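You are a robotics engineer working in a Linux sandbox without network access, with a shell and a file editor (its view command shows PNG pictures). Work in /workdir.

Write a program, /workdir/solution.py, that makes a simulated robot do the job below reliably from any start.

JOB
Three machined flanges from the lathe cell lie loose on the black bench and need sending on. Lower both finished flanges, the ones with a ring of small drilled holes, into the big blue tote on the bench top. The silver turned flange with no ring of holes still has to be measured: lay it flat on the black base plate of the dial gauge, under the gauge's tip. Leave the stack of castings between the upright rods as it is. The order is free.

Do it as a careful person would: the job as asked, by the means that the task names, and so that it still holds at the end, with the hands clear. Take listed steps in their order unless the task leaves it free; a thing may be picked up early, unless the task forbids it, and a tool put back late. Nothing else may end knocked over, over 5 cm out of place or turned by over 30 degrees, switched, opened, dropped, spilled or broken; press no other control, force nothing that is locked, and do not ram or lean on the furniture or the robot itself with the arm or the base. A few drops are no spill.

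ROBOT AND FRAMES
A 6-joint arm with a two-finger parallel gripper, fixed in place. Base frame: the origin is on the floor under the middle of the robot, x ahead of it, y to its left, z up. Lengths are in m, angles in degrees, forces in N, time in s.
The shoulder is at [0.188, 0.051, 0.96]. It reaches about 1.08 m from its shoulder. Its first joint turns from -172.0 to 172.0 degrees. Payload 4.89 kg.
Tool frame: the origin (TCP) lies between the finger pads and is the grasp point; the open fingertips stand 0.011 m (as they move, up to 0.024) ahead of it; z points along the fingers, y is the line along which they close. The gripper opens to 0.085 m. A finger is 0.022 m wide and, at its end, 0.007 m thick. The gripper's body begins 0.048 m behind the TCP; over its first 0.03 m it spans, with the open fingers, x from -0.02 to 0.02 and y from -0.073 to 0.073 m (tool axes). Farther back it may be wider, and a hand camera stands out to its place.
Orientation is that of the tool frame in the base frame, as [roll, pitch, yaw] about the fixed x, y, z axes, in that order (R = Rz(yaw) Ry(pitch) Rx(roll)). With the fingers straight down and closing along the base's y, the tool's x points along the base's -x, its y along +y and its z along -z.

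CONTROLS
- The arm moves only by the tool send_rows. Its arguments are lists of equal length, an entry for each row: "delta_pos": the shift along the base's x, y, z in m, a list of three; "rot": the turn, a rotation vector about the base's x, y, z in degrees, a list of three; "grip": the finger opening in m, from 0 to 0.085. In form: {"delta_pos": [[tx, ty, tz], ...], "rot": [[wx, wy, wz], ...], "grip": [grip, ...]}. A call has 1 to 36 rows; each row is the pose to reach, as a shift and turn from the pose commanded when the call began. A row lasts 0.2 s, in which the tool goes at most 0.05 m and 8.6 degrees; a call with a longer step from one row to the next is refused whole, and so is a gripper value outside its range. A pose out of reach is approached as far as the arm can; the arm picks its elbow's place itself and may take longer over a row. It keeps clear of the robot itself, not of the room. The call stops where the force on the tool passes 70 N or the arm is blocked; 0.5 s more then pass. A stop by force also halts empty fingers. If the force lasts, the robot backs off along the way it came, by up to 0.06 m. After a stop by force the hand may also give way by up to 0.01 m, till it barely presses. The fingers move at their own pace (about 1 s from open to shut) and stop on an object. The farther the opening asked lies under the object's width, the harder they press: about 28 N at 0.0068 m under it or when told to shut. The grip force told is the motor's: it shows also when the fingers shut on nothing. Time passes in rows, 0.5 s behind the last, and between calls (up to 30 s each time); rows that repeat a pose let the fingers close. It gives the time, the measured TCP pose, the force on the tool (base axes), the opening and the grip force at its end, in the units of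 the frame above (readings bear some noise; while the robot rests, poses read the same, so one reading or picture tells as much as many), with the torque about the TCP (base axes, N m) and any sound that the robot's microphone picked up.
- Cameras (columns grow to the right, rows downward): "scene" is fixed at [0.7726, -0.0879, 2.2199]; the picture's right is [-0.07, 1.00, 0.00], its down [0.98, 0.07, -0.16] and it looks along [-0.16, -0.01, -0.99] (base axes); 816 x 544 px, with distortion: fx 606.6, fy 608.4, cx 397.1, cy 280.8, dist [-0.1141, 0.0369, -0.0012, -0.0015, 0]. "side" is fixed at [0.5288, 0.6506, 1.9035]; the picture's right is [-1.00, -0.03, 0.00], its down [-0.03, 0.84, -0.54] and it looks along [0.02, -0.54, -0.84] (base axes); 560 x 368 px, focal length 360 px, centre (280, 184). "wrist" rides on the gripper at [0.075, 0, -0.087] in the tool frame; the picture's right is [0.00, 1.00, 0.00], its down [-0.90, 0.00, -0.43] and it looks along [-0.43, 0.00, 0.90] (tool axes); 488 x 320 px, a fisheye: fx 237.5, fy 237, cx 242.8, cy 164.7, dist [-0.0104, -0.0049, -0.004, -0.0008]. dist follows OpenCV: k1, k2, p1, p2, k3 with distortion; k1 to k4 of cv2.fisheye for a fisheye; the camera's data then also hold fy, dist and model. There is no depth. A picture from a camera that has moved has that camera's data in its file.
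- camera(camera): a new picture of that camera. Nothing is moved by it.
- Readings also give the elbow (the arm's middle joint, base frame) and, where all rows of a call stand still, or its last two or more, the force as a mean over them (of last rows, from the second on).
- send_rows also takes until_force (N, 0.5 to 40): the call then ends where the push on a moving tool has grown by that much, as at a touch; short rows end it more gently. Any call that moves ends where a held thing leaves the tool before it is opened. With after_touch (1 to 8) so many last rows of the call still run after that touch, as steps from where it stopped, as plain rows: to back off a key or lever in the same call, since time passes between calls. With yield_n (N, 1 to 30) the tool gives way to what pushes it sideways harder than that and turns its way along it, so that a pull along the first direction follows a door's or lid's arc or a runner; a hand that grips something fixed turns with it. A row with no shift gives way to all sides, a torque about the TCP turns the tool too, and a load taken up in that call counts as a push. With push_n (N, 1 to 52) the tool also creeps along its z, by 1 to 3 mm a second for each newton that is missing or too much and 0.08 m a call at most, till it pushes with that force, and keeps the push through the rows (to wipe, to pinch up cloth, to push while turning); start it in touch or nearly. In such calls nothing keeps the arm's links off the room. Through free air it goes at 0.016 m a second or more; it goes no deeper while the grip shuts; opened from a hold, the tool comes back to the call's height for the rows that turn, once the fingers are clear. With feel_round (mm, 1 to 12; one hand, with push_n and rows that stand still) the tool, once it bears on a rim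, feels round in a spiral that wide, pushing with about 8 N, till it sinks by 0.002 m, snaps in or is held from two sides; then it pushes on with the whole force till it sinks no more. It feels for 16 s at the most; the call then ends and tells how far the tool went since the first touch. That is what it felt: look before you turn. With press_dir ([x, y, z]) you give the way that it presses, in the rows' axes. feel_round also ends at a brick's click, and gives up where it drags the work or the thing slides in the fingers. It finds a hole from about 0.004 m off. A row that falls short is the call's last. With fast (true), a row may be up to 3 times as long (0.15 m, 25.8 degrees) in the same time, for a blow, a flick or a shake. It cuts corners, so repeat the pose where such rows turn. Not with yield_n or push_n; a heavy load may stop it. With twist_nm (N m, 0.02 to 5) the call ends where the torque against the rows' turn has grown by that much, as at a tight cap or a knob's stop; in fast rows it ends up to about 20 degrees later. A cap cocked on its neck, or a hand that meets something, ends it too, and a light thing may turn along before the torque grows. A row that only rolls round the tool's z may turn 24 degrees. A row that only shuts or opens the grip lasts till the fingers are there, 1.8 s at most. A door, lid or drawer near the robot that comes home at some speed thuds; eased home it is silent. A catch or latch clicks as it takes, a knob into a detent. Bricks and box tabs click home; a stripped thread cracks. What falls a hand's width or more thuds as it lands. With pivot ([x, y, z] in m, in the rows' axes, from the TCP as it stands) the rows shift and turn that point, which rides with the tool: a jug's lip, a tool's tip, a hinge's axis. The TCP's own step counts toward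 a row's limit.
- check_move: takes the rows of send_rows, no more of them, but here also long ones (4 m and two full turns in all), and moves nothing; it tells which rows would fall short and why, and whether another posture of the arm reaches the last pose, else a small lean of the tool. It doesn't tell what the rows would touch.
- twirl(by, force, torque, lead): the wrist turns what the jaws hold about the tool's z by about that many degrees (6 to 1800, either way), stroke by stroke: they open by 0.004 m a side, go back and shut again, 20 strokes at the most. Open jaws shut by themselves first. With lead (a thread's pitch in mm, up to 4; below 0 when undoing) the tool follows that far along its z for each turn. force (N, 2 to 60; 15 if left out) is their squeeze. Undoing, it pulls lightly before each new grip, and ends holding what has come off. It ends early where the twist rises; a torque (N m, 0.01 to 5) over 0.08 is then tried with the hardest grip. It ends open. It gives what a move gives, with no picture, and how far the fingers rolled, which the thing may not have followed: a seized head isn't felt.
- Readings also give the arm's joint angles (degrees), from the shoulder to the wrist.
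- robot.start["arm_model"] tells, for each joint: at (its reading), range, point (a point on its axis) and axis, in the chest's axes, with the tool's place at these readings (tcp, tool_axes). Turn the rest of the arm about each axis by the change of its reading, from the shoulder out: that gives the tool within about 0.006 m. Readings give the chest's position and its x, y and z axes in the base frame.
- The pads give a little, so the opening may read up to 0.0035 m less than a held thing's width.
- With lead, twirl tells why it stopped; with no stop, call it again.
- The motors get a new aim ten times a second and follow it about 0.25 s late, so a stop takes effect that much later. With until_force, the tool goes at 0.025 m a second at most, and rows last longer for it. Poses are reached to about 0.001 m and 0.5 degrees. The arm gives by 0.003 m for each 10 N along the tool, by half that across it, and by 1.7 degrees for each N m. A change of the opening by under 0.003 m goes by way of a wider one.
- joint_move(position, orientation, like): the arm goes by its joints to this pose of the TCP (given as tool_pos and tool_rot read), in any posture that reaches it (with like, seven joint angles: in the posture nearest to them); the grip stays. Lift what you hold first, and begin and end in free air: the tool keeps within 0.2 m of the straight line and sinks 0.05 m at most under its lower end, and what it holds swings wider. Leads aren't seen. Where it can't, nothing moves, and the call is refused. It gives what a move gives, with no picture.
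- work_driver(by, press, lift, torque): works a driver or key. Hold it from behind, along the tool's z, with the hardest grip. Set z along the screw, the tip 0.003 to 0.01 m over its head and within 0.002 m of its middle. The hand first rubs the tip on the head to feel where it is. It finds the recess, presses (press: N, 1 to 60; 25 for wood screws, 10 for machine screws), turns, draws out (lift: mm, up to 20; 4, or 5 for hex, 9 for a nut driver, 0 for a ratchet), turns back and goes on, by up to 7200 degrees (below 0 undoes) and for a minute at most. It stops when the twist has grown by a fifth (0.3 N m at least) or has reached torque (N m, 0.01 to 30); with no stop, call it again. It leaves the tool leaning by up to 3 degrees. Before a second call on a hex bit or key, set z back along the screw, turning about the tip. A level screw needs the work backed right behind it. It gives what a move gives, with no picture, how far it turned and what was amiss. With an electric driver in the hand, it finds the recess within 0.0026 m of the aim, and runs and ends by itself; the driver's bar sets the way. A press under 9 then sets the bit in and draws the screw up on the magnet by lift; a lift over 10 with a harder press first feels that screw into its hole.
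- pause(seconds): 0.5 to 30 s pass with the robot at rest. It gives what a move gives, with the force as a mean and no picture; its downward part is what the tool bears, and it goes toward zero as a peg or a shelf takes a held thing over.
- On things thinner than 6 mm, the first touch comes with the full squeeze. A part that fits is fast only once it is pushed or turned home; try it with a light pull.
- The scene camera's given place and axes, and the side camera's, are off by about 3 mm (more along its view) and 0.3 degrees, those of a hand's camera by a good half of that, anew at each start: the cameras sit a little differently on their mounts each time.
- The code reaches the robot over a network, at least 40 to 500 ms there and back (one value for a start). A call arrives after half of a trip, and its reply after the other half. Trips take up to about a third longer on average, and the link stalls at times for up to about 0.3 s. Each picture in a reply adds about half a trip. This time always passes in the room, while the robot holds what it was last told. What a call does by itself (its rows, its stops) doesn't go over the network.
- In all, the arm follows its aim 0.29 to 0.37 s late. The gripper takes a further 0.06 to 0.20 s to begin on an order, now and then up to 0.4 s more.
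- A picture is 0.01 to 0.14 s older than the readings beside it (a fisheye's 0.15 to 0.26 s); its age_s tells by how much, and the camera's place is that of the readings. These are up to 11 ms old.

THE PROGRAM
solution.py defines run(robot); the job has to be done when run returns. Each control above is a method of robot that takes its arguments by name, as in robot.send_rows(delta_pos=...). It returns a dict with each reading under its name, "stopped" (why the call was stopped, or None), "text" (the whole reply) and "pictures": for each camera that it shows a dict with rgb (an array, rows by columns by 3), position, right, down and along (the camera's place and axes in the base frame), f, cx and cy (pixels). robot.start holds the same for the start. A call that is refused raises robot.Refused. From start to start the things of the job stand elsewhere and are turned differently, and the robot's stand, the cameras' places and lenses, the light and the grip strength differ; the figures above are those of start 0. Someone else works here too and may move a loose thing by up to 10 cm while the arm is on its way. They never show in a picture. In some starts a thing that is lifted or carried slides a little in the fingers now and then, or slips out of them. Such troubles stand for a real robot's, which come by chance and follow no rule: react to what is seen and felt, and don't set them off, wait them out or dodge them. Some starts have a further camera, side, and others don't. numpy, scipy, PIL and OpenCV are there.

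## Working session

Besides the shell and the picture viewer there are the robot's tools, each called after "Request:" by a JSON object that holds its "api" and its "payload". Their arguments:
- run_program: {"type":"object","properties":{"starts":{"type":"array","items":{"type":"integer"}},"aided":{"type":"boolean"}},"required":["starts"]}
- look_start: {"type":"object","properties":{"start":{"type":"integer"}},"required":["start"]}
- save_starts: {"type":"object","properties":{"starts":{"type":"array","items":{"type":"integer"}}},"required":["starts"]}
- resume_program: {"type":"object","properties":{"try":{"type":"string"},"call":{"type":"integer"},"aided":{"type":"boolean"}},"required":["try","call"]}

Start 0 reads:
time: 0.0
tool_pos: [0.3586, -0.3933, 1.2806]
tool_rot: [180.0, 0.0, -180.0]
ft_force: [-0.2, -0.1, 0.2]
torque: [0.02, 0.0, 0.0]
finger_gap: 0.0852
grasp_force: 0.0
joint angles: [-68.5, 1.1, 0.0, 68.3, 69.4, 90.0, -68.5]
elbow: [0.0708, -0.0036, 1.384]
chest position: [0.0, 0.0, 0.9599]
chest axes: [[1.0, -0.0002, 0.0], [0.0002, 1.0, 0.0], [0.0, 0.0, 1.0]]
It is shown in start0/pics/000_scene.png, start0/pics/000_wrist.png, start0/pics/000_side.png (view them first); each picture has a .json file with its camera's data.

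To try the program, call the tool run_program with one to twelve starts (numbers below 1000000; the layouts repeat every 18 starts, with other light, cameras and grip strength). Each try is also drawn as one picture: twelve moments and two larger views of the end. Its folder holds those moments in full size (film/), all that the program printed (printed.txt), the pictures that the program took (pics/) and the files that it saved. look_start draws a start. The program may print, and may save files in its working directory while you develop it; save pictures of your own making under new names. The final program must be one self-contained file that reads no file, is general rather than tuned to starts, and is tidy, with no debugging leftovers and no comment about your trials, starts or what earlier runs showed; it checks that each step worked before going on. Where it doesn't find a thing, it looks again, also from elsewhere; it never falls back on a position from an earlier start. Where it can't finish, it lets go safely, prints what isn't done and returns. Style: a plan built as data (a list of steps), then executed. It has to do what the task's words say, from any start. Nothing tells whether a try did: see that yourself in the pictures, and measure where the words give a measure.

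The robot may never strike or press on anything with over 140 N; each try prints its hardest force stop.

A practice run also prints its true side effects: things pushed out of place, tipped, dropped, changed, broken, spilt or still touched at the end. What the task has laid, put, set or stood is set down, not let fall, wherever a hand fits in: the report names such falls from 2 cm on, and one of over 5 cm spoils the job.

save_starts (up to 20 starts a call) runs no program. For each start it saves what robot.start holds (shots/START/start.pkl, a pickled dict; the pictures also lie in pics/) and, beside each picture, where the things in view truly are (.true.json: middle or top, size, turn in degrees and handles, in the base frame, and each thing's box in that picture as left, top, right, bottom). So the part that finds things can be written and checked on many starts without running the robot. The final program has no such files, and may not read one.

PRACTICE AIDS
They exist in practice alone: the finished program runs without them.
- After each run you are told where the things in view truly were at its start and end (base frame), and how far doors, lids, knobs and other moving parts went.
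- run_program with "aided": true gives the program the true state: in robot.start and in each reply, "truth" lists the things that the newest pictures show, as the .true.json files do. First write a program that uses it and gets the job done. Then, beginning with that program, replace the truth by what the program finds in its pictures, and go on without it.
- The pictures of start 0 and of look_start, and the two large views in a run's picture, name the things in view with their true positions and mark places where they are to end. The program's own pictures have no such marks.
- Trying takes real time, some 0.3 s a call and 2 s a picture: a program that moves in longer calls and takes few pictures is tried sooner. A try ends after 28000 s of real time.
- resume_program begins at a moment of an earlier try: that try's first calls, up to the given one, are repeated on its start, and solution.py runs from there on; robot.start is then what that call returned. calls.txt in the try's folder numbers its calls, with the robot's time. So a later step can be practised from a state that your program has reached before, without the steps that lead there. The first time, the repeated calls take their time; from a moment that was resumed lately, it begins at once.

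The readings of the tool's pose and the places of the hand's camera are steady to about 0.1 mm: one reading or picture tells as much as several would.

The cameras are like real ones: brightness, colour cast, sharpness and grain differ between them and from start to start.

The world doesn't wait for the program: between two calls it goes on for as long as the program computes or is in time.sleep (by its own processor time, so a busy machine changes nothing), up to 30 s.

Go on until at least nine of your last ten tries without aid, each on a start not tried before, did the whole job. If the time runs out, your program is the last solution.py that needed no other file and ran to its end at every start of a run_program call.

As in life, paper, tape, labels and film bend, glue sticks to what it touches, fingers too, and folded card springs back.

```bash
cd /workdir; ls -laR . | head -50; cat start0/pics/*.json; python3 -V; nproc; free -g
```

```text
.:
total 16
drwxr-xr-x  4 agent agent 4096 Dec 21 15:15 .
drwxr-xr-x 22 root  root  4096 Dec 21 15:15 ..
drwxr-xr-x  2 agent agent 4096 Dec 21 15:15 pics
drwxr-xr-x  3 agent agent 4096 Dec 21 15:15 start0

./pics:
total 8
drwxr-xr-x 2 agent agent 4096 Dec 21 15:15 .
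drwxr-xr-x 4 agent agent 4096 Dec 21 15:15 ..

./start0:
total 12
drwxr-xr-x 3 agent agent 4096 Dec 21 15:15 .
drwxr-xr-x 4 agent agent 4096 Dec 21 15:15 ..
drwxr-xr-x 2 agent agent 4096 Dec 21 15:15 pics

./start0/pics:
total 948
drwxr-xr-x 2 agent agent   4096 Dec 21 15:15 .
drwxr-xr-x 3 agent agent   4096 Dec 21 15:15 ..
-rw-r--r-- 1 agent agent    279 Jan  1  1970 000_scene.json
-rw-r--r-- 1 agent agent 483349 Jan  1  1970 000_scene.png
-rw-r--r-- 1 agent agent    199 Jan  1  1970 000_side.json
-rw-r--r-- 1 agent agent 267216 Jan  1  1970 000_side.png
-rw-r--r-- 1 agent agent    275 Jan  1  1970 000_wrist.json
-rw-r--r-- 1 agent agent 189569 Jan  1  1970 000_wrist.png
{"position": [0.7726, -0.0879, 2.2199], "right": [-0.0713, 0.9975, 0.0], "down": [0.9841, 0.0703, -0.1633], "along": [-0.1629, -0.0116, -0.9866], "f": 606.6, "cx": 397.1, "cy": 280.8, "fy": 608.4, "dist": [-0.1141, 0.0369, -0.0012, -0.0015, 0], "model": "radial", "age_s": 0.086}{"position": [0.5288, 0.6506, 1.9035], "right": [-0.9995, -0.0321, 0.0], "down": [-0.0271, 0.8441, -0.5354], "along": [0.0172, -0.5352, -0.8446], "f": 359.8, "cx": 280.0, "cy": 184.0, "age_s": 0.118}{"position": [0.2842, -0.3935, 1.3685], "right": [0.0017, 1.0, -0.0005], "down": [0.9032, -0.0014, 0.4293], "along": [0.4293, -0.0012, -0.9032], "f": 237.5, "cx": 242.8, "cy": 164.7, "fy": 237.0, "dist": [-0.0104, -0.0049, -0.004, -0.0008], "model": "fisheye", "age_s": 0.24}Python 3.13.15
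2
               total        used        free      shared  buff/cache   available
Mem:               3           0           3           0           0           3
Swap:              0           0           0
```

View /workdir/start0/pics/000_scene.png

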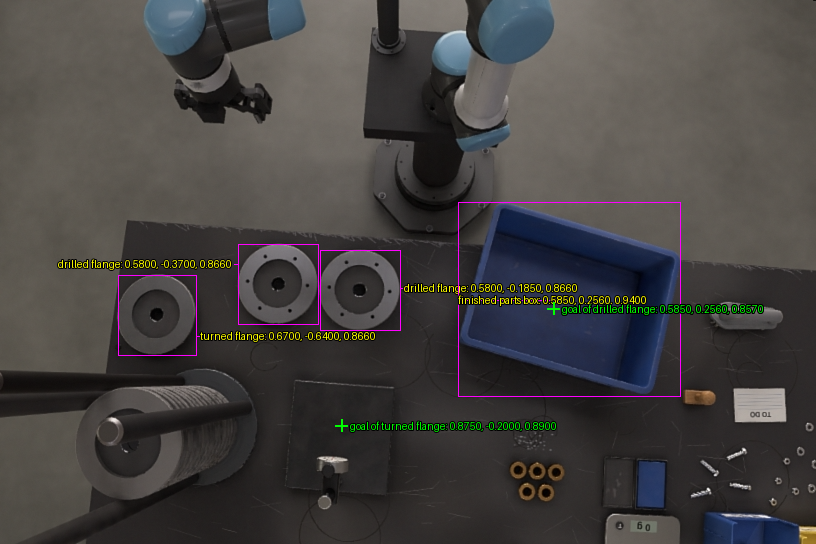

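View /workdir/start0/pics/000_wrist.png

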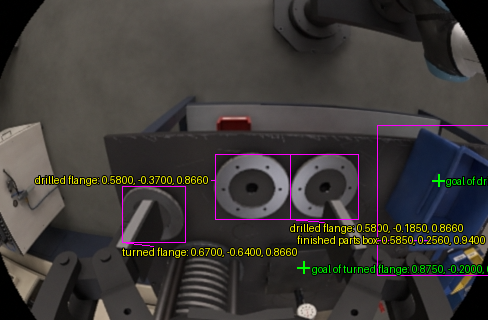

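View /workdir/start0/pics/000_side.png

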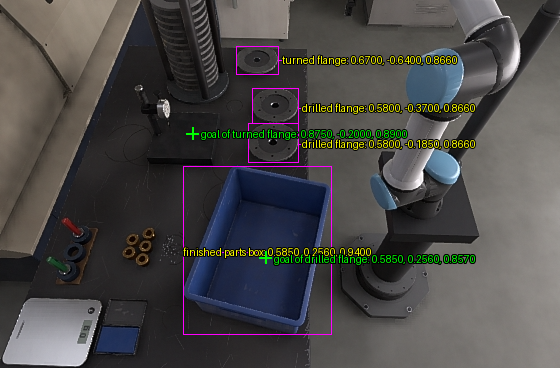

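Request:
{"api": "save_starts", "payload": {"starts": [0,1,2,3,4,5,6,7,8,9,10,11,12,13,14,15,16,17]}}

```text
shots/0: start.pkl, pics/000_scene.true.json, pics/000_wrist.true.json, pics/000_side.true.json
shots/1: start.pkl, pics/000_scene.true.json, pics/000_wrist.true.json, pics/000_side.true.json
shots/2: start.pkl, pics/000_scene.true.json, pics/000_wrist.true.json, pics/000_side.true.json
shots/3: start.pkl, pics/000_scene.true.json, pics/000_wrist.true.json, pics/000_side.true.json
shots/4: start.pkl, pics/000_scene.true.json, pics/000_wrist.true.json, pics/000_side.true.json
shots/5: start.pkl, pics/000_scene.true.json, pics/000_wrist.true.json, pics/000_side.true.json
shots/6: start.pkl, pics/000_scene.true.json, pics/000_wrist.true.json, pics/000_side.true.json
shots/7: start.pkl, pics/000_scene.true.json, pics/000_wrist.true.json, pics/000_side.true.json
shots/8: start.pkl, pics/000_scene.true.json, pics/000_wrist.true.json, pics/000_side.true.json
shots/9: start.pkl, pics/000_scene.true.json, pics/000_wrist.true.json, pics/000_side.true.json
shots/10: start.pkl, pics/000_scene.true.json, pics/000_wrist.true.json, pics/000_side.true.json
shots/11: start.pkl, pics/000_scene.true.json, pics/000_wrist.true.json, pics/000_side.true.json
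shots/12: start.pkl, pics/000_scene.true.json, pics/000_wrist.true.json, pics/000_side.true.json
shots/13: start.pkl, pics/000_scene.true.json, pics/000_wrist.true.json, pics/000_side.true.json
shots/14: start.pkl, pics/000_scene.true.json, pics/000_wrist.true.json, pics/000_side.true.json
shots/15: start.pkl, pics/000_scene.true.json, pics/000_wrist.true.json, pics/000_side.true.json
shots/16: start.pkl, pics/000_scene.true.json, pics/000_wrist.true.json, pics/000_side.true.json
shots/17: start.pkl, pics/000_scene.true.json, pics/000_wrist.true.json, pics/000_side.true.json
```

```bash
cd /workdir; ls shots/0 shots/0/pics; cat shots/0/pics/000_scene.true.json; echo; python3 -c "
import pickle
d=pickle.load(open('shots/0/start.pkl','rb'))
for k,v in d.items():
    if k=='pictures':
        for c,p in v.items():
            print(c,{a:(b.shape if hasattr(b,'shape') else b) for a,b in p.items()})
    else: print(k,repr(v))
"; pip list 2>/dev/null
```

```text
shots/0:
pics
start.pkl

shots/0/pics:
000_scene.json
000_scene.png
000_scene.true.json
000_side.json
000_side.png
000_side.true.json
000_wrist.json
000_wrist.png
000_wrist.true.json
{"time_s": 0.0, "things": [{"name": "drilled flange", "centre": [0.58, -0.185, 0.866], "size": [0.18, 0.18, 0.032], "yaw": -90.0, "tilt": 0, "foot_top_z": [0.85, 0.882], "box": [320, 250, 400, 330]}, {"name": "finished parts box", "centre": [0.585, 0.256, 0.94], "size": [0.4, 0.3, 0.18], "yaw": 78.0, "tilt": 0, "foot_top_z": [0.85, 1.03], "box": [458, 202, 680, 396]}, {"name": "drilled flange", "centre": [0.58, -0.37, 0.866], "size": [0.18, 0.18, 0.032], "yaw": -90.0, "tilt": 0, "foot_top_z": [0.85, 0.882], "box": [238, 244, 318, 324]}, {"name": "turned flange", "centre": [0.67, -0.64, 0.866], "size": [0.18, 0.18, 0.032], "yaw": 85.0, "tilt":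 0, "foot_top_z": [0.85, 0.882], "box": [118, 275, 196, 355]}, {"name": "gauge table", "top": [0.875, -0.2, 0.89], "size": [0.18, 0.14], "yaw": -90.0}]}
stopped None
text 'time: 0.0\ntool_pos: [0.3586, -0.3933, 1.2806]\ntool_rot: [180.0, 0.0, -180.0]\nft_force: [-0.2, -0.1, 0.2]\ntorque: [0.02, 0.0, 0.0]\nfinger_gap: 0.0852\ngrasp_force: 0.0\njoint angles: [-68.5, 1.1, 0.0, 68.3, 69.4, 90.0, -68.5]\nelbow: [0.0708, -0.0036, 1.384]\nchest position: [0.0, 0.0, 0.9599]\nchest axes: [[1.0, -0.0002, 0.0], [0.0002, 1.0, 0.0], [0.0, 0.0, 1.0]]'
time 0.0
tool_pos [0.3586, -0.3933, 1.2806]
tool_rot [180.0, 0.0, -180.0]
ft_force [-0.2, -0.1, 0.2]
torque [0.02, 0.0, 0.0]
finger_gap 0.0852
grasp_force 0.0
joint angles [-68.5, 1.1, 0.0, 68.3, 69.4, 90.0, -68.5]
elbow [0.0708, -0.0036, 1.384]
chest position [0.0, 0.0, 0.9599]
chest axes [[1.0, -0.0002, 0.0], [0.0002, 1.0, 0.0], [0.0, 0.0, 1.0]]
scene {'position': (3,), 'right': (3,), 'down': (3,), 'along': (3,), 'f': 606.6, 'cx': 397.1, 'cy': 280.8, 'fy': 608.4, 'dist': (5,), 'model': 'radial', 'age_s': 0.086, 'rgb': (544, 816, 3)}
wrist {'position': (3,), 'right': (3,), 'down': (3,), 'along': (3,), 'f': 237.5, 'cx': 242.8, 'cy': 164.7, 'fy': 237.0, 'dist': (4,), 'model': 'fisheye', 'age_s': 0.24, 'rgb': (320, 488, 3)}
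side {'position': (3,), 'right': (3,), 'down': (3,), 'along': (3,), 'f': 359.8, 'cx': 280.0, 'cy': 184.0, 'age_s': 0.118, 'rgb': (368, 560, 3)}
arm_model {'at': [-68.53, 1.13, 0.0, 68.29, 69.43, 90.0, -68.51], 'range': [[-170.0, 170.0], [-95.0, 112.0], [0.0, 0.0], [2.0, 164.0], [-66.0, 273.0], [-170.0, 170.0], [-175.0, 175.0]], 'point': [[0.06, 0.0, 0.0], [0.1884, 0.0505, 0.0], [0.1884, 0.0505, 0.0], [0.0696, -0.0053, 0.4249], [0.2039, -0.3468, 0.5627], [0.3221, -0.3003, 0.5627], [0.3587, -0.3934, 0.4627]], 'axis': [[0.0, 0.0, 1.0], [0.9306, 0.3661, 0.0], [0.0, 0.0, 0.0], [0.9306, 0.3661, 0.0], [-0.9306, -0.3661, 0.0], [-0.3661, 0.9306, -0.0001], [0.0, -0.0001, -1.0]], 'slides': [False, False, False, False, False, False, False], 'tcp': [0.3587, -0.3934, 0.3206], 'tool_axes': [[-1.0, 0.0002, 0.0], [0.0002, 1.0, -0.0001], [0.0, -0.0001, -1.0]]}
```

```bash
cd /workdir; cat > dump.py <<'E'
import pickle,json,sys
import numpy as np
from PIL import Image
for s in range(18):
    d=pickle.load(open(f'shots/{s}/start.pkl','rb'))
    t=json.load(open(f'shots/{s}/pics/000_scene.true.json'))
    print(s,d['tool_pos'],d['tool_rot'],d['chest position'],d['arm_model']['point'][1],list(d['pictures']),d['pictures']['scene']['position'],d['pictures']['scene']['f'],d['pictures']['scene']['rgb'].shape)
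    for th in t['things']:
        print('    ',th['name'],th.get('centre',th.get('top')),th['size'],th['yaw'],th.get('foot_top_z'))
ims=[pickle.load(open(f'shots/{s}/start.pkl','rb'))['pictures']['scene']['rgb'] for s in range(18)]
for k in range(3):
    W=Image.new('RGB',(816*2,544*3))
    for i in range(6):
        W.paste(Image.fromarray(ims[k*6+i]),((i%2)*816,(i//2)*544))
    W.save(f'pics/m{k}.png')
E
python3 dump.py
```

```text
0 [0.3586, -0.3933, 1.2806] [180.0, 0.0, -180.0] [0.0, 0.0, 0.9599] [0.1884, 0.0505, 0.0] ['scene', 'wrist', 'side'] [ 0.7726 -0.0879  2.2199] 606.6 (544, 816, 3)
     drilled flange [0.58, -0.185, 0.866] [0.18, 0.18, 0.032] -90.0 [0.85, 0.882]
     finished parts box [0.585, 0.256, 0.94] [0.4, 0.3, 0.18] 78.0 [0.85, 1.03]
     drilled flange [0.58, -0.37, 0.866] [0.18, 0.18, 0.032] -90.0 [0.85, 0.882]
     turned flange [0.67, -0.64, 0.866] [0.18, 0.18, 0.032] 85.0 [0.85, 0.882]
     gauge table [0.875, -0.2, 0.89] [0.18, 0.14] -90.0 None
1 [0.2738, -0.2752, 1.3291] [180.0, 0.0, -180.0] [-0.0001, 0.0001, 0.96] [0.1931, 0.0363, 0.0] ['scene', 'wrist', 'side'] [ 0.8151 -0.4855  2.1169] 419.1 (544, 816, 3)
     drilled flange [0.58, -0.185, 0.866] [0.18, 0.18, 0.032] -90.0 [0.85, 0.882]
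     finished parts box [0.685, 0.169, 0.94] [0.4, 0.3, 0.18] 92.0 [0.85, 1.03]
     drilled flange [0.58, -0.37, 0.866] [0.18, 0.18, 0.032] -90.0 [0.85, 0.882]
     turned flange [0.634, -0.608, 0.866] [0.18, 0.18, 0.032] 126.0 [0.85, 0.882]
     gauge table [0.875, -0.2, 0.89] [0.18, 0.14] -90.0 None
2 [0.4724, -0.0444, 1.2674] [-180.0, 0.0, 180.0] [-0.0001, 0.0, 0.9599] [0.1183, 0.1251, 0.0] ['scene', 'wrist', 'side'] [ 0.7508 -0.2712  2.1529] 448.1 (544, 816, 3)
     drilled flange [0.529, -0.049, 0.866] [0.18, 0.18, 0.032] -3.0 [0.85, 0.882]
     finished parts box [0.654, 0.283, 0.94] [0.4, 0.3, 0.18] 82.0 [0.85, 1.03]
     drilled flange [0.58, -0.27, 0.866] [0.18, 0.18, 0.032] -90.0 [0.85, 0.882]
     turned flange [0.545, -0.519, 0.866] [0.18, 0.18, 0.032] 65.0 [0.85, 0.882]
     gauge table [0.875, -0.1, 0.89] [0.18, 0.14] -90.0 None
3 [0.3234, 0.2142, 1.2921] [-180.0, 0.1, 180.0] [0.0002, 0.0, 0.9599] [0.0222, 0.1327, 0.0] ['scene', 'wrist', 'side'] [ 0.8317 -0.1593  2.2251] 548.0 (544, 816, 3)
     drilled flange [0.63, -0.135, 0.866] [0.18, 0.18, 0.032] -90.0 [0.85, 0.882]
     finished parts box [0.7, 0.3, 0.94] [0.4, 0.3, 0.18] -139.0 [0.85, 1.03]
     drilled flange [0.716, -0.357, 0.866] [0.18, 0.18, 0.032] 13.0 [0.85, 0.882]
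     turned flange [0.59, -0.62, 0.866] [0.18, 0.18, 0.032] -101.0 [0.85, 0.882]
     gauge table [0.925, -0.15, 0.89] [0.18, 0.14] -90.0 None
4 [0.3352, -0.1956, 1.3185] [180.0, 0.0, 180.0] [-0.0001, -0.0, 0.96] [0.178, 0.0716, 0.0] ['scene', 'wrist', 'side'] [ 0.6443 -0.5422  2.077 ] 398.2 (544, 816, 3)
     drilled flange [0.551, -0.135, 0.866] [0.18, 0.18, 0.032] 0.0 [0.85, 0.882]
     finished parts box [0.691, 0.153, 0.94] [0.4, 0.3, 0.18] 175.0 [0.85, 1.03]
     drilled flange [0.58, -0.332, 0.866] [0.18, 0.18, 0.032] -3.0 [0.85, 0.882]
     turned flange [0.659, -0.603, 0.866] [0.18, 0.18, 0.032] 96.0 [0.85, 0.882]
     gauge table [0.875, -0.15, 0.89] [0.18, 0.14] -90.0 None
5 [0.3877, -0.0171, 1.2917] [180.0, 0.0, -180.0] [-0.0, 0.0, 0.9601] [0.1228, 0.1229, 0.0] ['scene', 'wrist', 'side'] [ 0.8488 -0.4144  2.1693] 445.0 (544, 816, 3)
     drilled flange [0.53, -0.185, 0.866] [0.18, 0.18, 0.032] -90.0 [0.85, 0.882]
     finished parts box [0.561, 0.279, 0.94] [0.4, 0.3, 0.18] 11.0 [0.85, 1.03]
     drilled flange [0.528, -0.38, 0.866] [0.18, 0.18, 0.032] -2.0 [0.85, 0.882]
     turned flange [0.531, -0.657, 0.866] [0.18, 0.18, 0.032] -81.0 [0.85, 0.882]
     gauge table [0.825, -0.2, 0.89] [0.18, 0.14] -90.0 None
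6 [0.4128, -0.182, 1.2695] [-180.0, 0.0, 180.0] [0.0, -0.0001, 0.9601] [0.1609, 0.0941, 0.0] ['scene', 'wrist', 'side'] [0.772  0.1188 2.125 ] 668.4 (544, 816, 3)
     drilled flange [0.63, -0.185, 0.866] [0.18, 0.18, 0.032] -90.0 [0.85, 0.882]
     finished parts box [0.681, 0.142, 0.94] [0.4, 0.3, 0.18] 16.0 [0.85, 1.03]
     drilled flange [0.647, -0.423, 0.866] [0.18, 0.18, 0.032] 26.0 [0.85, 0.882]
     turned flange [0.684, -0.68, 0.866] [0.18, 0.18, 0.032] -168.0 [0.85, 0.882]
     gauge table [0.925, -0.2, 0.89] [0.18, 0.14] -90.0 None
7 [0.3176, 0.2228, 1.3187] [179.9, 0.0, -180.0] [-0.0002, -0.0001, 0.9598] [0.0181, 0.1315, 0.0] ['scene', 'wrist', 'side'] [ 0.821  -0.2302  2.2179] 515.8 (544, 816, 3)
     drilled flange [0.58, -0.135, 0.866] [0.18, 0.18, 0.032] -90.0 [0.85, 0.882]
     finished parts box [0.62, 0.332, 0.94] [0.4, 0.3, 0.18] 70.0 [0.85, 1.03]
     drilled flange [0.536, -0.371, 0.866] [0.18, 0.18, 0.032] -105.0 [0.85, 0.882]
     turned flange [0.555, -0.609, 0.866] [0.18, 0.18, 0.032] 100.0 [0.85, 0.882]
     gauge table [0.875, -0.15, 0.89] [0.18, 0.14] -90.0 None
8 [0.3671, -0.1251, 1.3295] [-180.0, 0.0, -180.0] [-0.0001, 0.0001, 0.9599] [0.1592, 0.0959, 0.0] ['scene', 'wrist', 'side'] [ 0.734  -0.3543  2.1577] 427.4 (544, 816, 3)
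     drilled flange [0.58, -0.135, 0.866] [0.18, 0.18, 0.032] -90.0 [0.85, 0.882]
     finished parts box [0.624, 0.278, 0.94] [0.4, 0.3, 0.18] -167.0 [0.85, 1.03]
     drilled flange [0.58, -0.32, 0.866] [0.18, 0.18, 0.032] -90.0 [0.85, 0.882]
     turned flange [0.518, -0.581, 0.866] [0.18, 0.18, 0.032] -93.0 [0.85, 0.882]
     gauge table [0.875, -0.15, 0.89] [0.18, 0.14] -90.0 None
9 [0.3737, -0.2272, 1.3304] [180.0, 0.0, 180.0] [-0.0001, 0.0, 0.96] [0.1746, 0.0769, 0.0] ['scene', 'wrist', 'side'] [ 0.7172 -0.0239  2.1093] 573.1 (544, 816, 3)
     drilled flange [0.58, -0.085, 0.866] [0.18, 0.18, 0.032] -90.0 [0.85, 0.882]
     finished parts box [0.595, 0.212, 0.94] [0.4, 0.3, 0.18] -179.0 [0.85, 1.03]
     drilled flange [0.58, -0.27, 0.866] [0.18, 0.18, 0.032] -90.0 [0.85, 0.882]
     turned flange [0.627, -0.499, 0.866] [0.18, 0.18, 0.032] -19.0 [0.85, 0.882]
     gauge table [0.875, -0.1, 0.89] [0.18, 0.14] -90.0 None
10 [0.3872, 0.0238, 1.3463] [180.0, 0.0, 180.0] [0.0002, -0.0001, 0.96] [0.107, 0.1297, 0.0] ['scene', 'wrist', 'side'] [ 0.8387 -0.334   2.0741] 501.8 (544, 816, 3)
     drilled flange [0.53, -0.135, 0.866] [0.18, 0.18, 0.032] -90.0 [0.85, 0.882]
     finished parts box [0.571, 0.176, 0.94] [0.4, 0.3, 0.18] -10.0 [0.85, 1.03]
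     drilled flange [0.53, -0.32, 0.866] [0.18, 0.18, 0.032] -90.0 [0.85, 0.882]
     turned flange [0.497, -0.539, 0.866] [0.18, 0.18, 0.032] 7.0 [0.85, 0.882]
     gauge table [0.825, -0.15, 0.89] [0.18, 0.14] -90.0 None
11 [0.374, -0.103, 1.3085] [180.0, 0.0, 180.0] [0.0001, -0.0002, 0.96] [0.1525, 0.1024, 0.0] ['scene', 'wrist', 'side'] [ 0.6354 -0.4067  2.1713] 395.5 (544, 816, 3)
     drilled flange [0.58, -0.135, 0.866] [0.18, 0.18, 0.032] -90.0 [0.85, 0.882]
     finished parts box [0.697, 0.232, 0.94] [0.4, 0.3, 0.18] 97.0 [0.85, 1.03]
     drilled flange [0.58, -0.32, 0.866] [0.18, 0.18, 0.032] -90.0 [0.85, 0.882]
     turned flange [0.632, -0.63, 0.866] [0.18, 0.18, 0.032] -82.0 [0.85, 0.882]
     gauge table [0.875, -0.15, 0.89] [0.18, 0.14] -90.0 None
12 [0.435, -0.1496, 1.2431] [180.0, 0.0, -180.0] [-0.0, 0.0, 0.9601] [0.1508, 0.1039, 0.0] ['scene', 'wrist', 'side'] [ 0.308  -0.3886  2.1658] 492.7 (544, 816, 3)
     drilled flange [0.543, -0.108, 0.866] [0.18, 0.18, 0.032] 132.0 [0.85, 0.882]
     finished parts box [0.554, 0.284, 0.94] [0.4, 0.3, 0.18] 72.0 [0.85, 1.03]
     drilled flange [0.499, -0.343, 0.866] [0.18, 0.18, 0.032] -93.0 [0.85, 0.882]
     turned flange [0.572, -0.624, 0.866] [0.18, 0.18, 0.032] 9.0 [0.85, 0.882]
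     gauge table [0.825, -0.15, 0.89] [0.18, 0.14] -90.0 None
13 [0.3314, 0.2019, 1.2745] [180.0, 0.0, -180.0] [0.0001, 0.0002, 0.96] [0.0282, 0.1343, 0.0] ['scene', 'wrist', 'side'] [ 0.8937 -0.2136  2.1464] 505.4 (544, 816, 3)
     drilled flange [0.615, -0.073, 0.866] [0.18, 0.18, 0.032] 97.0 [0.85, 0.882]
     finished parts box [0.669, 0.253, 0.94] [0.4, 0.3, 0.18] -92.0 [0.85, 1.03]
     drilled flange [0.601, -0.299, 0.866] [0.18, 0.18, 0.032] 103.0 [0.85, 0.882]
     turned flange [0.7, -0.548, 0.866] [0.18, 0.18, 0.032] 6.0 [0.85, 0.882]
     gauge table [0.875, -0.1, 0.89] [0.18, 0.14] -90.0 None
14 [0.3721, -0.2288, 1.3111] [-180.0, 0.0, -180.0] [-0.0001, 0.0001, 0.9601] [0.1751, 0.0762, 0.0] ['scene', 'wrist', 'side'] [0.7917 0.0368 2.106 ] 608.0 (544, 816, 3)
     drilled flange [0.63, -0.135, 0.866] [0.18, 0.18, 0.032] -90.0 [0.85, 0.882]
     finished parts box [0.61, 0.152, 0.94] [0.4, 0.3, 0.18] -90.0 [0.85, 1.03]
     drilled flange [0.588, -0.355, 0.866] [0.18, 0.18, 0.032] -84.0 [0.85, 0.882]
     turned flange [0.67, -0.58, 0.866] [0.18, 0.18, 0.032] 91.0 [0.85, 0.882]
     gauge table [0.925, -0.15, 0.89] [0.18, 0.14] -90.0 None
15 [0.3252, -0.2121, 1.3448] [-180.0, 0.0, -180.0] [-0.0, -0.0001, 0.9599] [0.1817, 0.065, 0.0] ['scene', 'wrist', 'side'] [0.646  0.1367 2.0861] 562.3 (544, 816, 3)
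     drilled flange [0.612, -0.147, 0.866] [0.18, 0.18, 0.032] -174.0 [0.85, 0.882]
     finished parts box [0.649, 0.137, 0.94] [0.4, 0.3, 0.18] 3.0 [0.85, 1.03]
     drilled flange [0.554, -0.375, 0.866] [0.18, 0.18, 0.032] 165.0 [0.85, 0.882]
     turned flange [0.688, -0.618, 0.866] [0.18, 0.18, 0.032] -11.0 [0.85, 0.882]
     gauge table [0.875, -0.2, 0.89] [0.18, 0.14] -90.0 None
16 [0.3313, 0.2017, 1.2953] [180.0, 0.1, 180.0] [-0.0, 0.0, 0.9598] [0.0282, 0.1343, 0.0] ['scene', 'wrist', 'side'] [ 0.8346 -0.0483  2.1896] 614.9 (544, 816, 3)
     drilled flange [0.58, -0.135, 0.866] [0.18, 0.18, 0.032] -90.0 [0.85, 0.882]
     finished parts box [0.654, 0.242, 0.94] [0.4, 0.3, 0.18] 130.0 [0.85, 1.03]
     drilled flange [0.58, -0.32, 0.866] [0.18, 0.18, 0.032] -90.0 [0.85, 0.882]
     turned flange [0.544, -0.581, 0.866] [0.18, 0.18, 0.032] -122.0 [0.85, 0.882]
     gauge table [0.875, -0.15, 0.89] [0.18, 0.14] -90.0 None
17 [0.3774, -0.09, 1.3063] [-180.0, 0.0, 180.0] [0.0001, 0.0001, 0.9601] [0.1483, 0.1061, 0.0] ['scene', 'wrist', 'side'] [ 0.9091 -0.1354  2.1172] 536.5 (544, 816, 3)
     drilled flange [0.58, -0.085, 0.866] [0.18, 0.18, 0.032] -90.0 [0.85, 0.882]
     finished parts box [0.56, 0.202, 0.94] [0.4, 0.3, 0.18] -90.0 [0.85, 1.03]
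     drilled flange [0.587, -0.291, 0.866] [0.18, 0.18, 0.032] -91.0 [0.85, 0.882]
     turned flange [0.637, -0.536, 0.866] [0.18, 0.18, 0.032] -117.0 [0.85, 0.882]
     gauge table [0.875, -0.1, 0.89] [0.18, 0.14] -90.0 None
```

View /workdir/pics/m0.png

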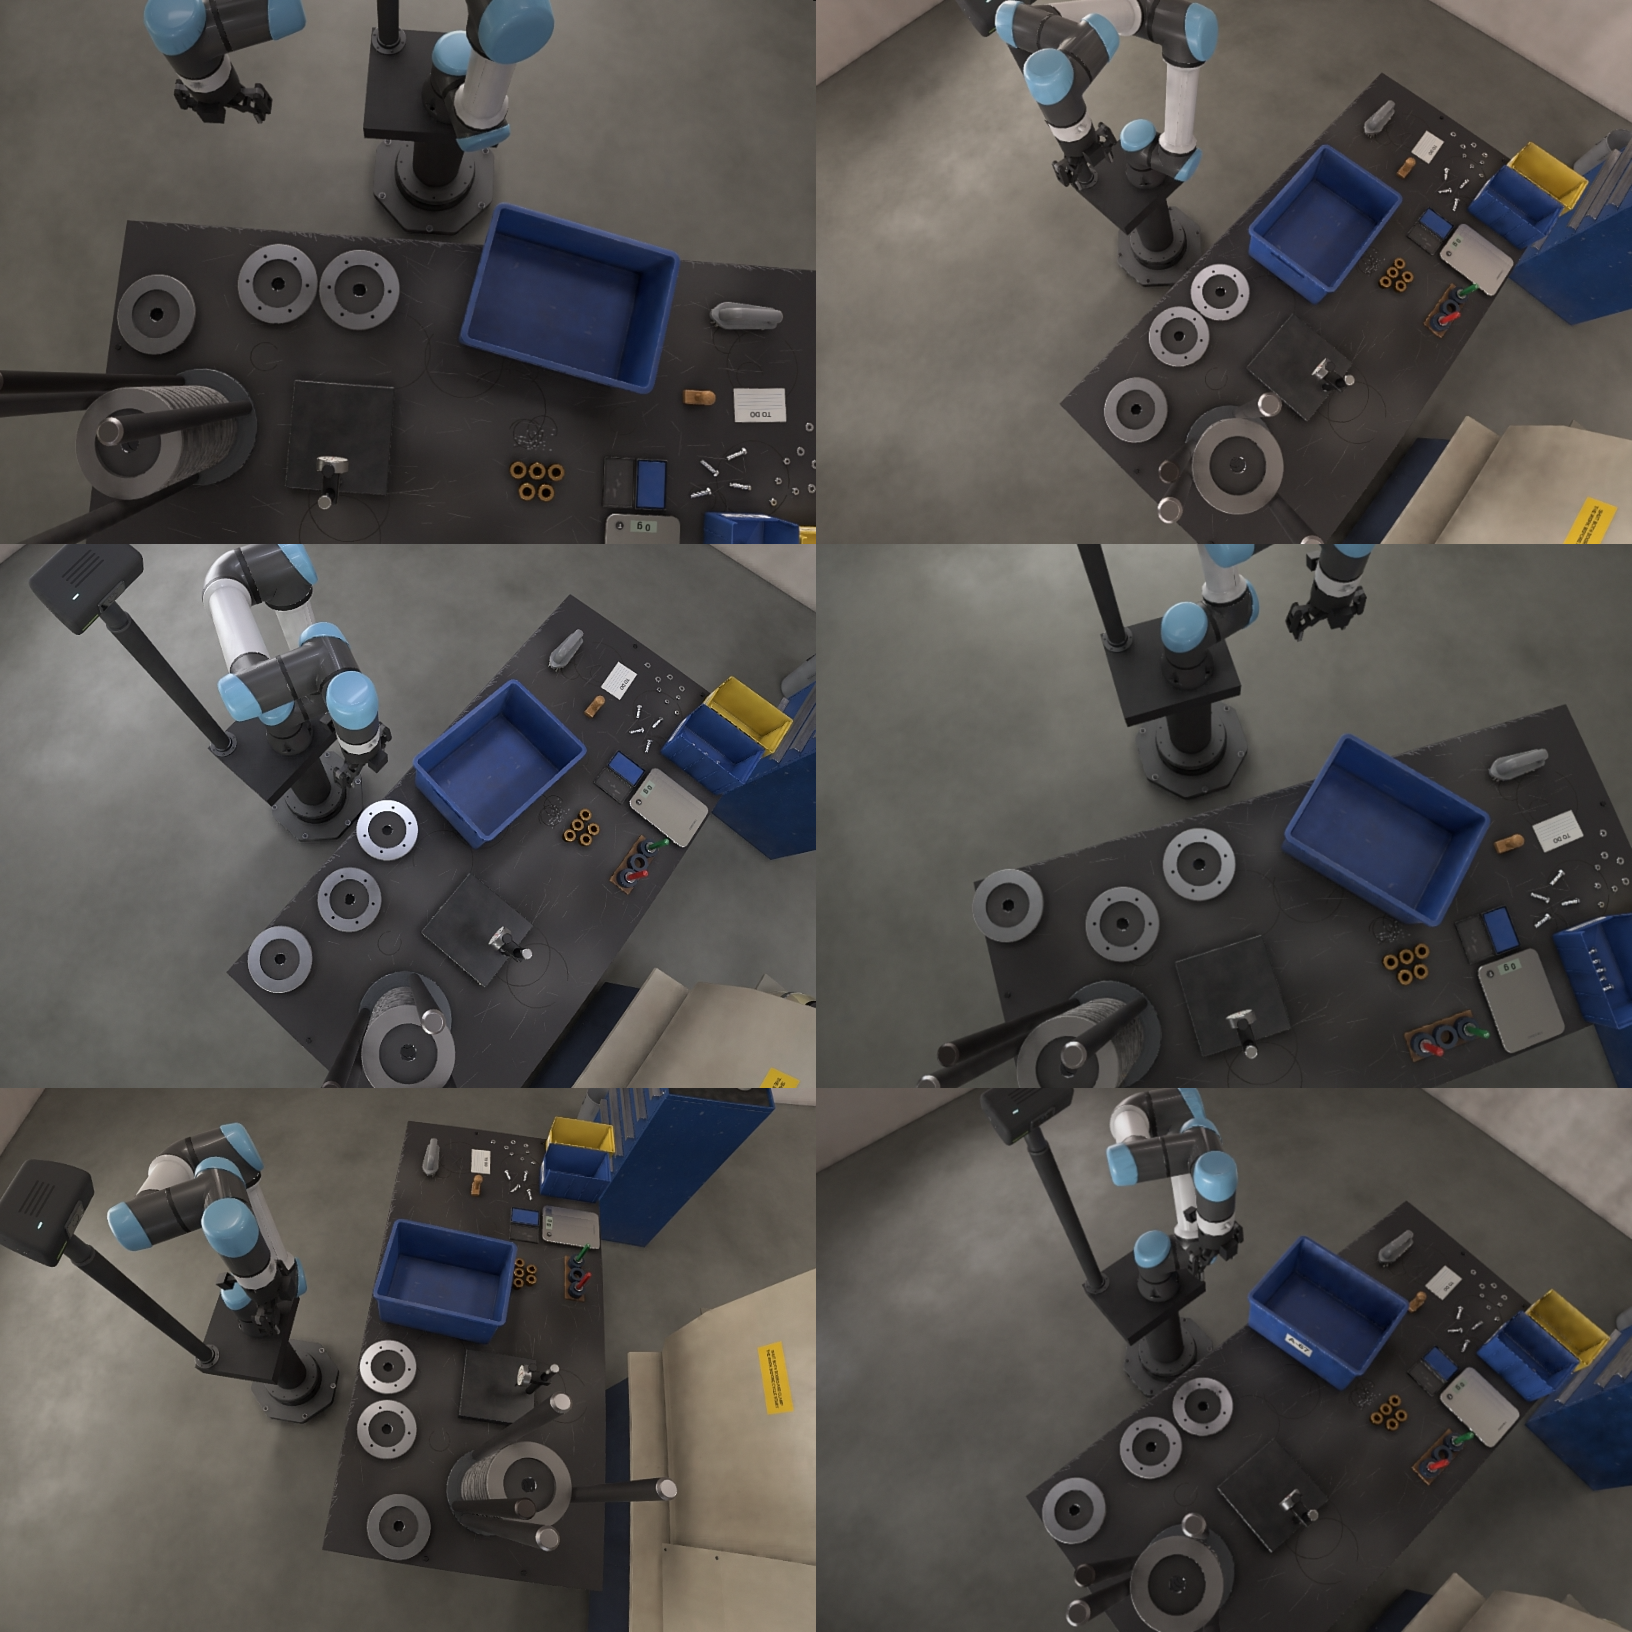

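View /workdir/pics/m1.png

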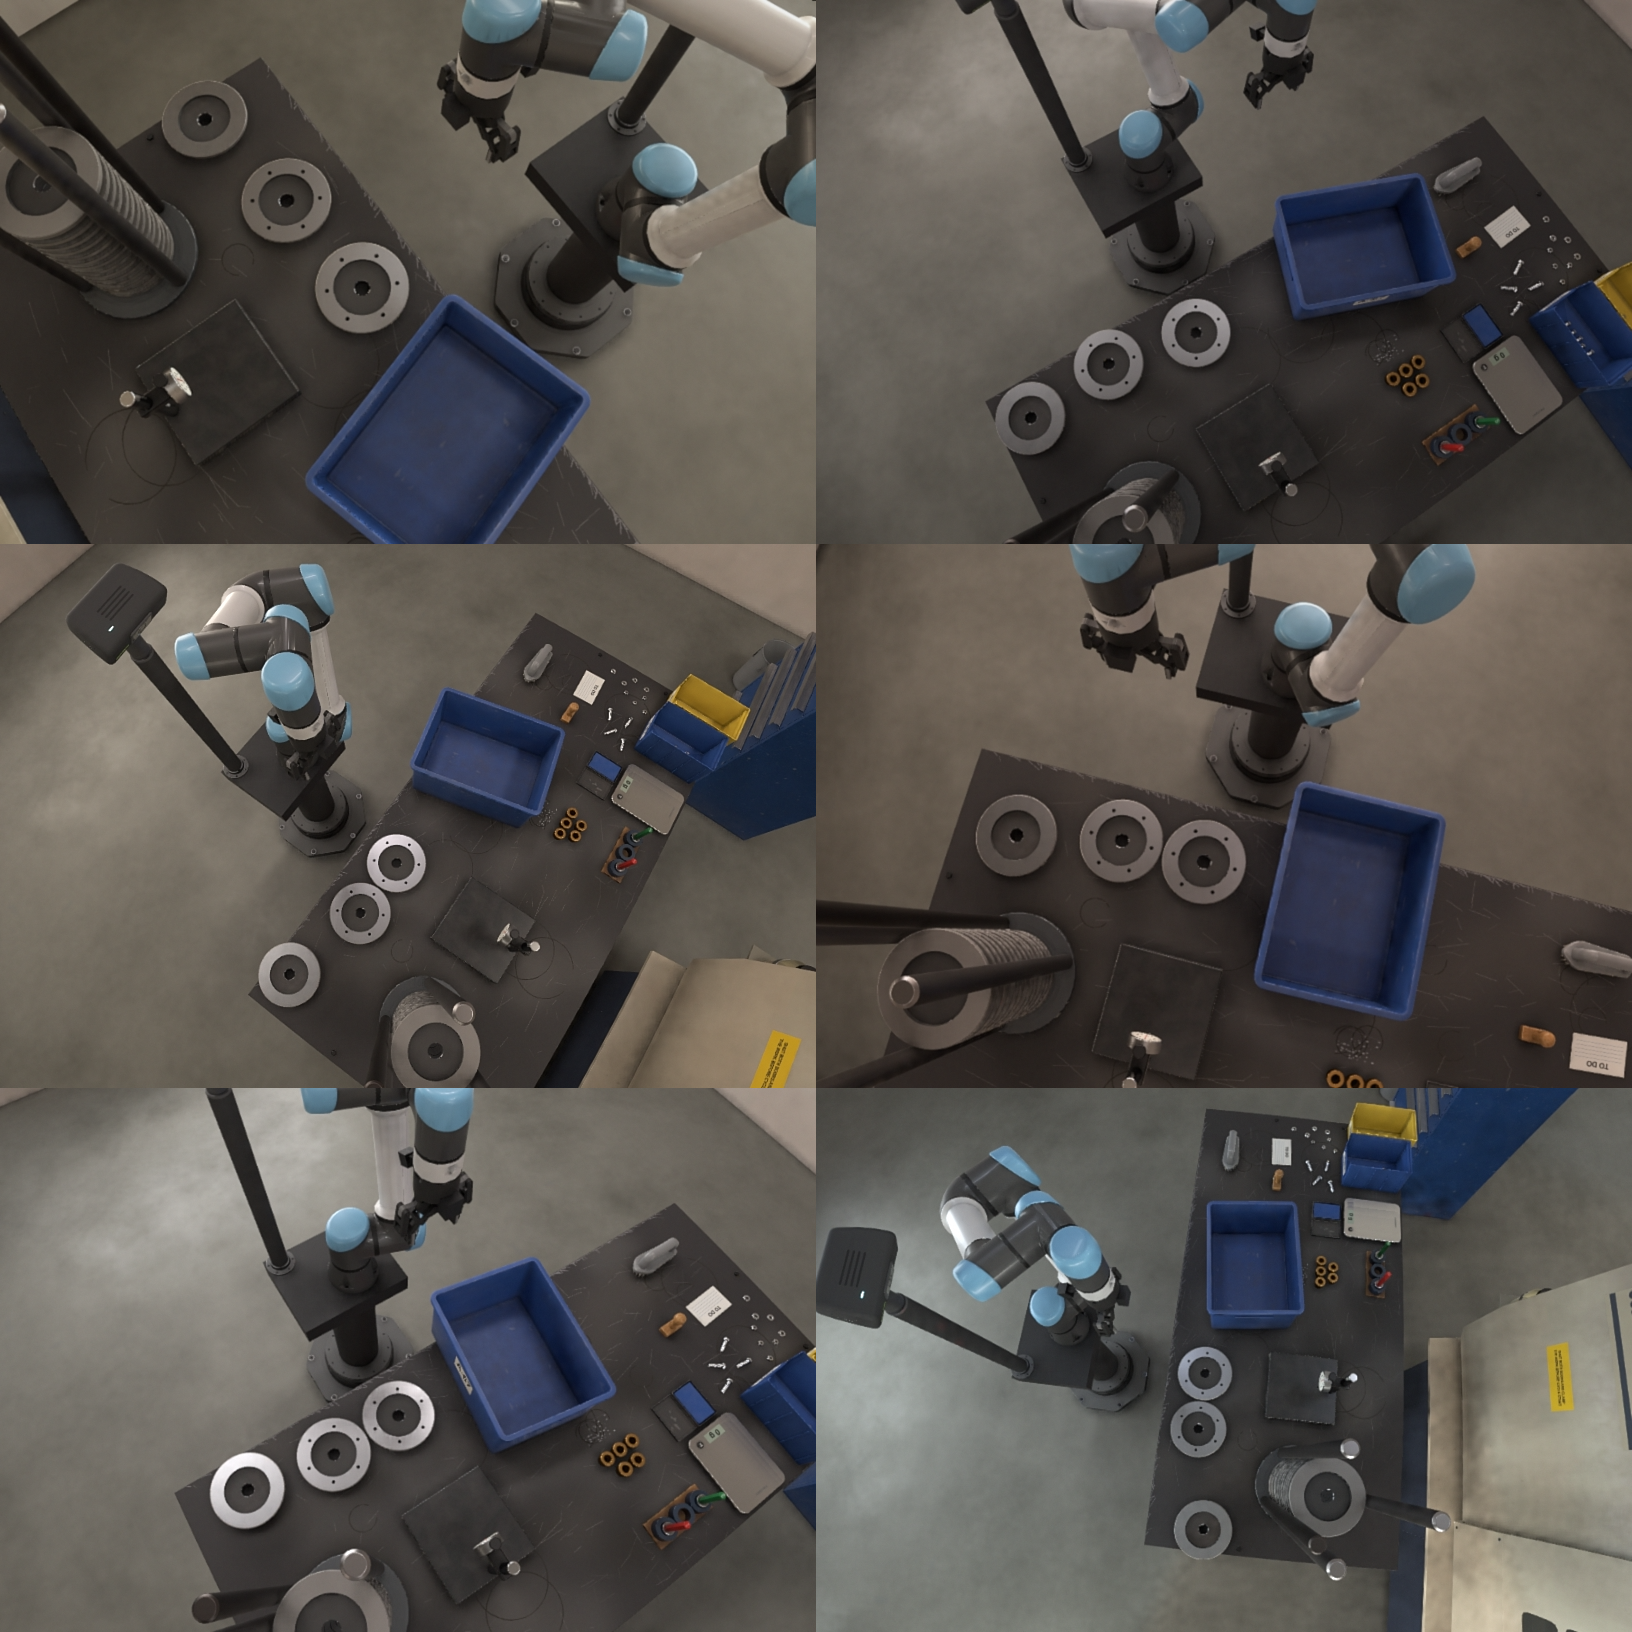

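View /workdir/pics/m2.png

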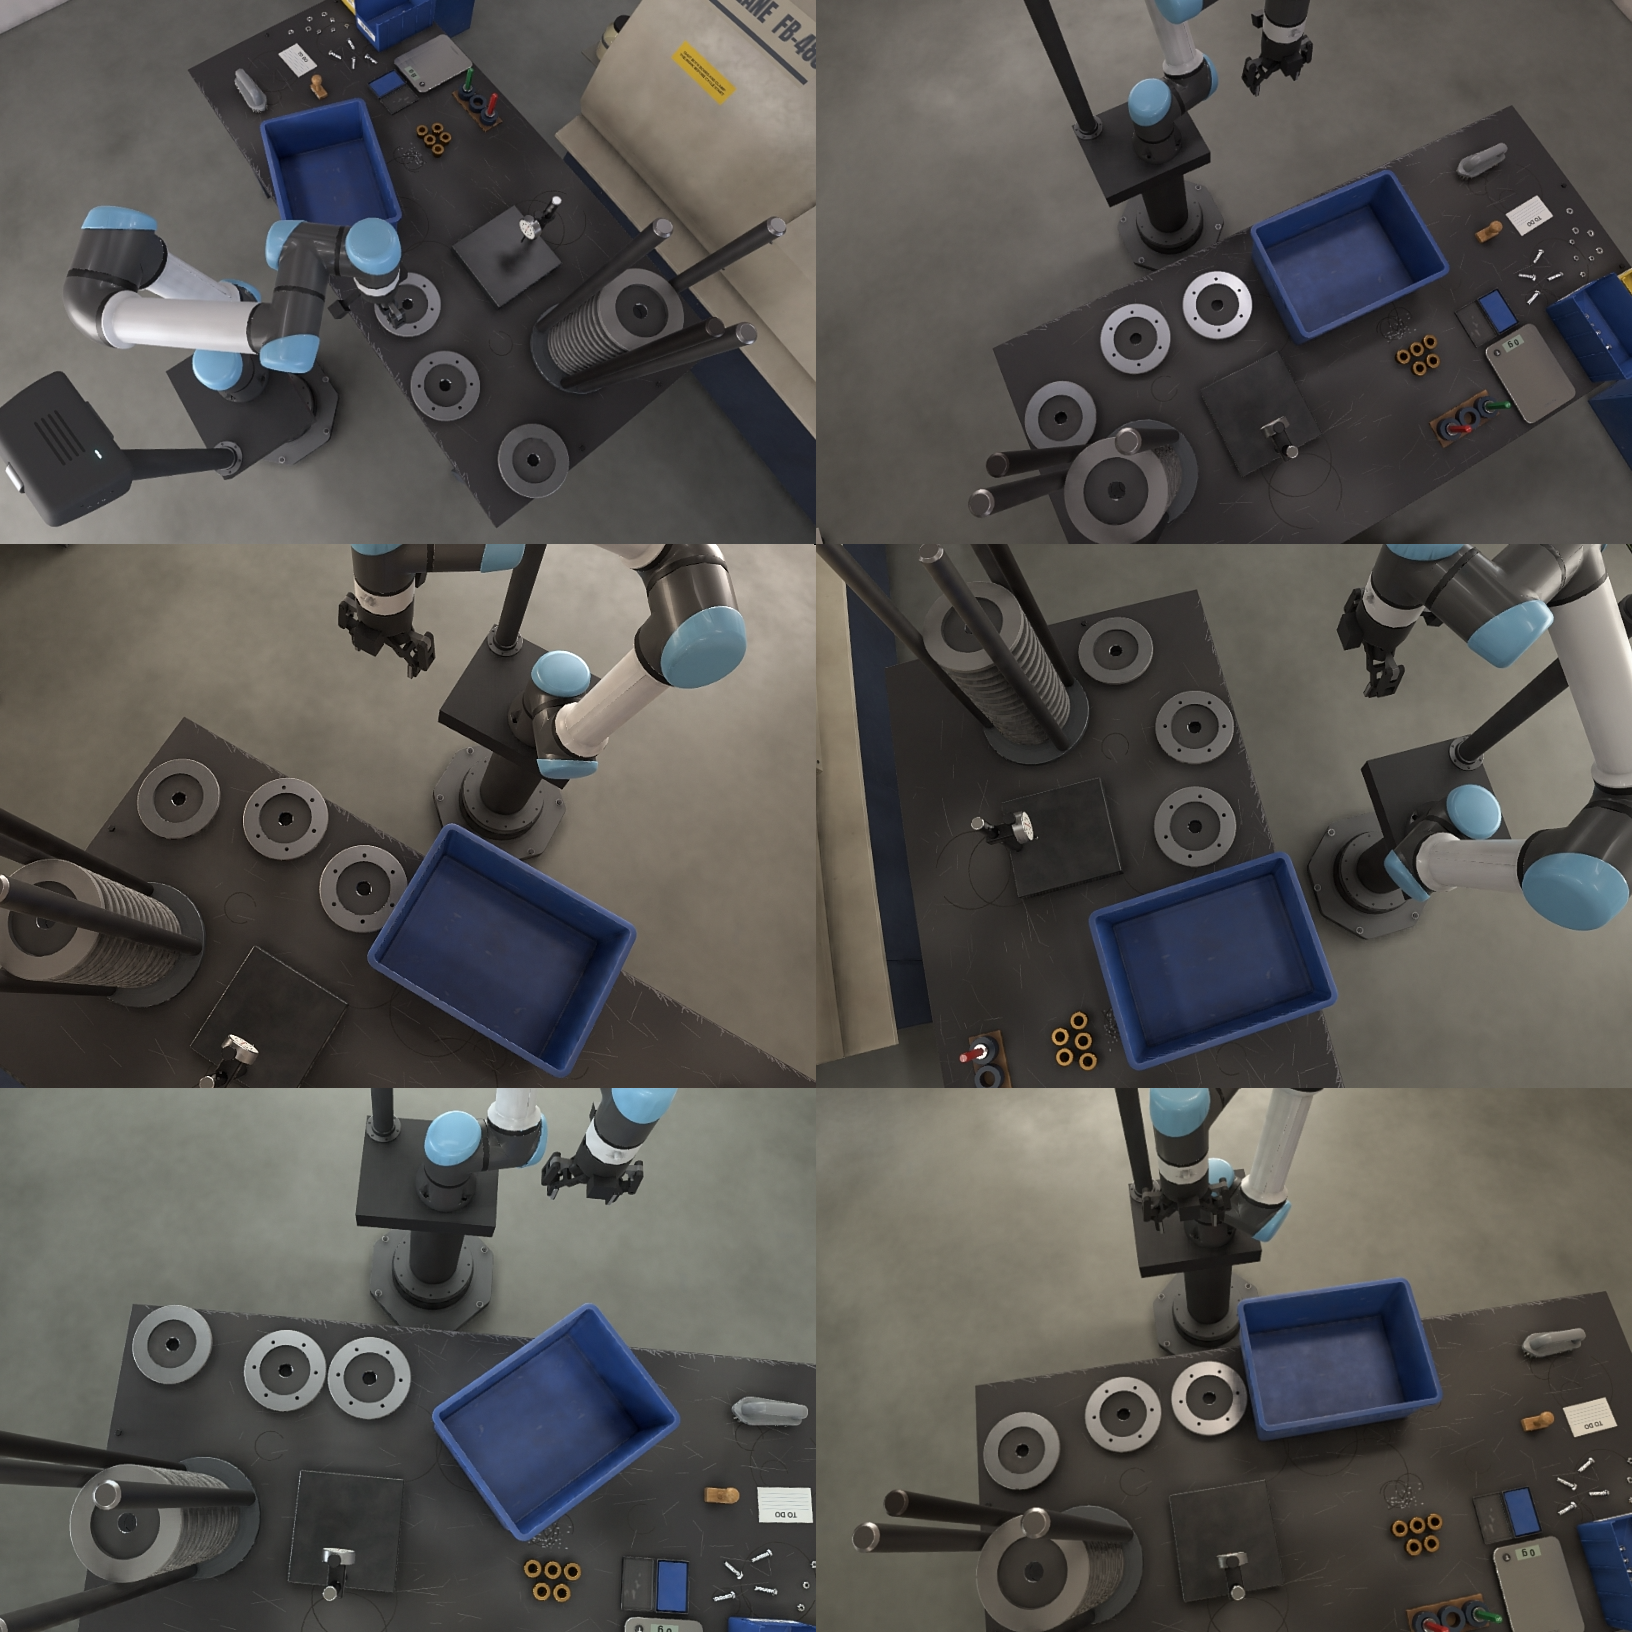

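```bash
cd /workdir; cat > zoom.py <<'E'
import pickle
from PIL import Image
def g(s,c): return Image.fromarray(pickle.load(open(f'shots/{s}/start.pkl','rb'))['pictures'][c]['rgb'])
W=Image.new('RGB',(1500,1000))
W.paste(g(6,'scene').crop((300,230,425,355)).resize((500,500),Image.LANCZOS),(0,0))
W.paste(g(0,'side').crop((225,40,350,165)).resize((500,500),Image.LANCZOS),(500,0))
W.paste(g(0,'side').crop((110,60,235,185)).resize((500,500),Image.LANCZOS),(1000,0))
W.paste(g(6,'scene').crop((110,285,310,485)).resize((500,500),Image.LANCZOS),(0,500))
W.paste(g(12,'scene').crop((445,180,570,305)).resize((500,500),Image.LANCZOS),(500,500))
W.paste(g(15,'scene').crop((140,220,320,400)).resize((500,500),Image.LANCZOS),(1000,500))
W.save('pics/z.png')
W=Image.new('RGB',(560*3,368*3))
for i in range(9):
    W.paste(g(i*2,'side'),((i%3)*560,(i//3)*368))
W.save('pics/z2.png')
E
python3 zoom.py
```

```text
(no output)
```

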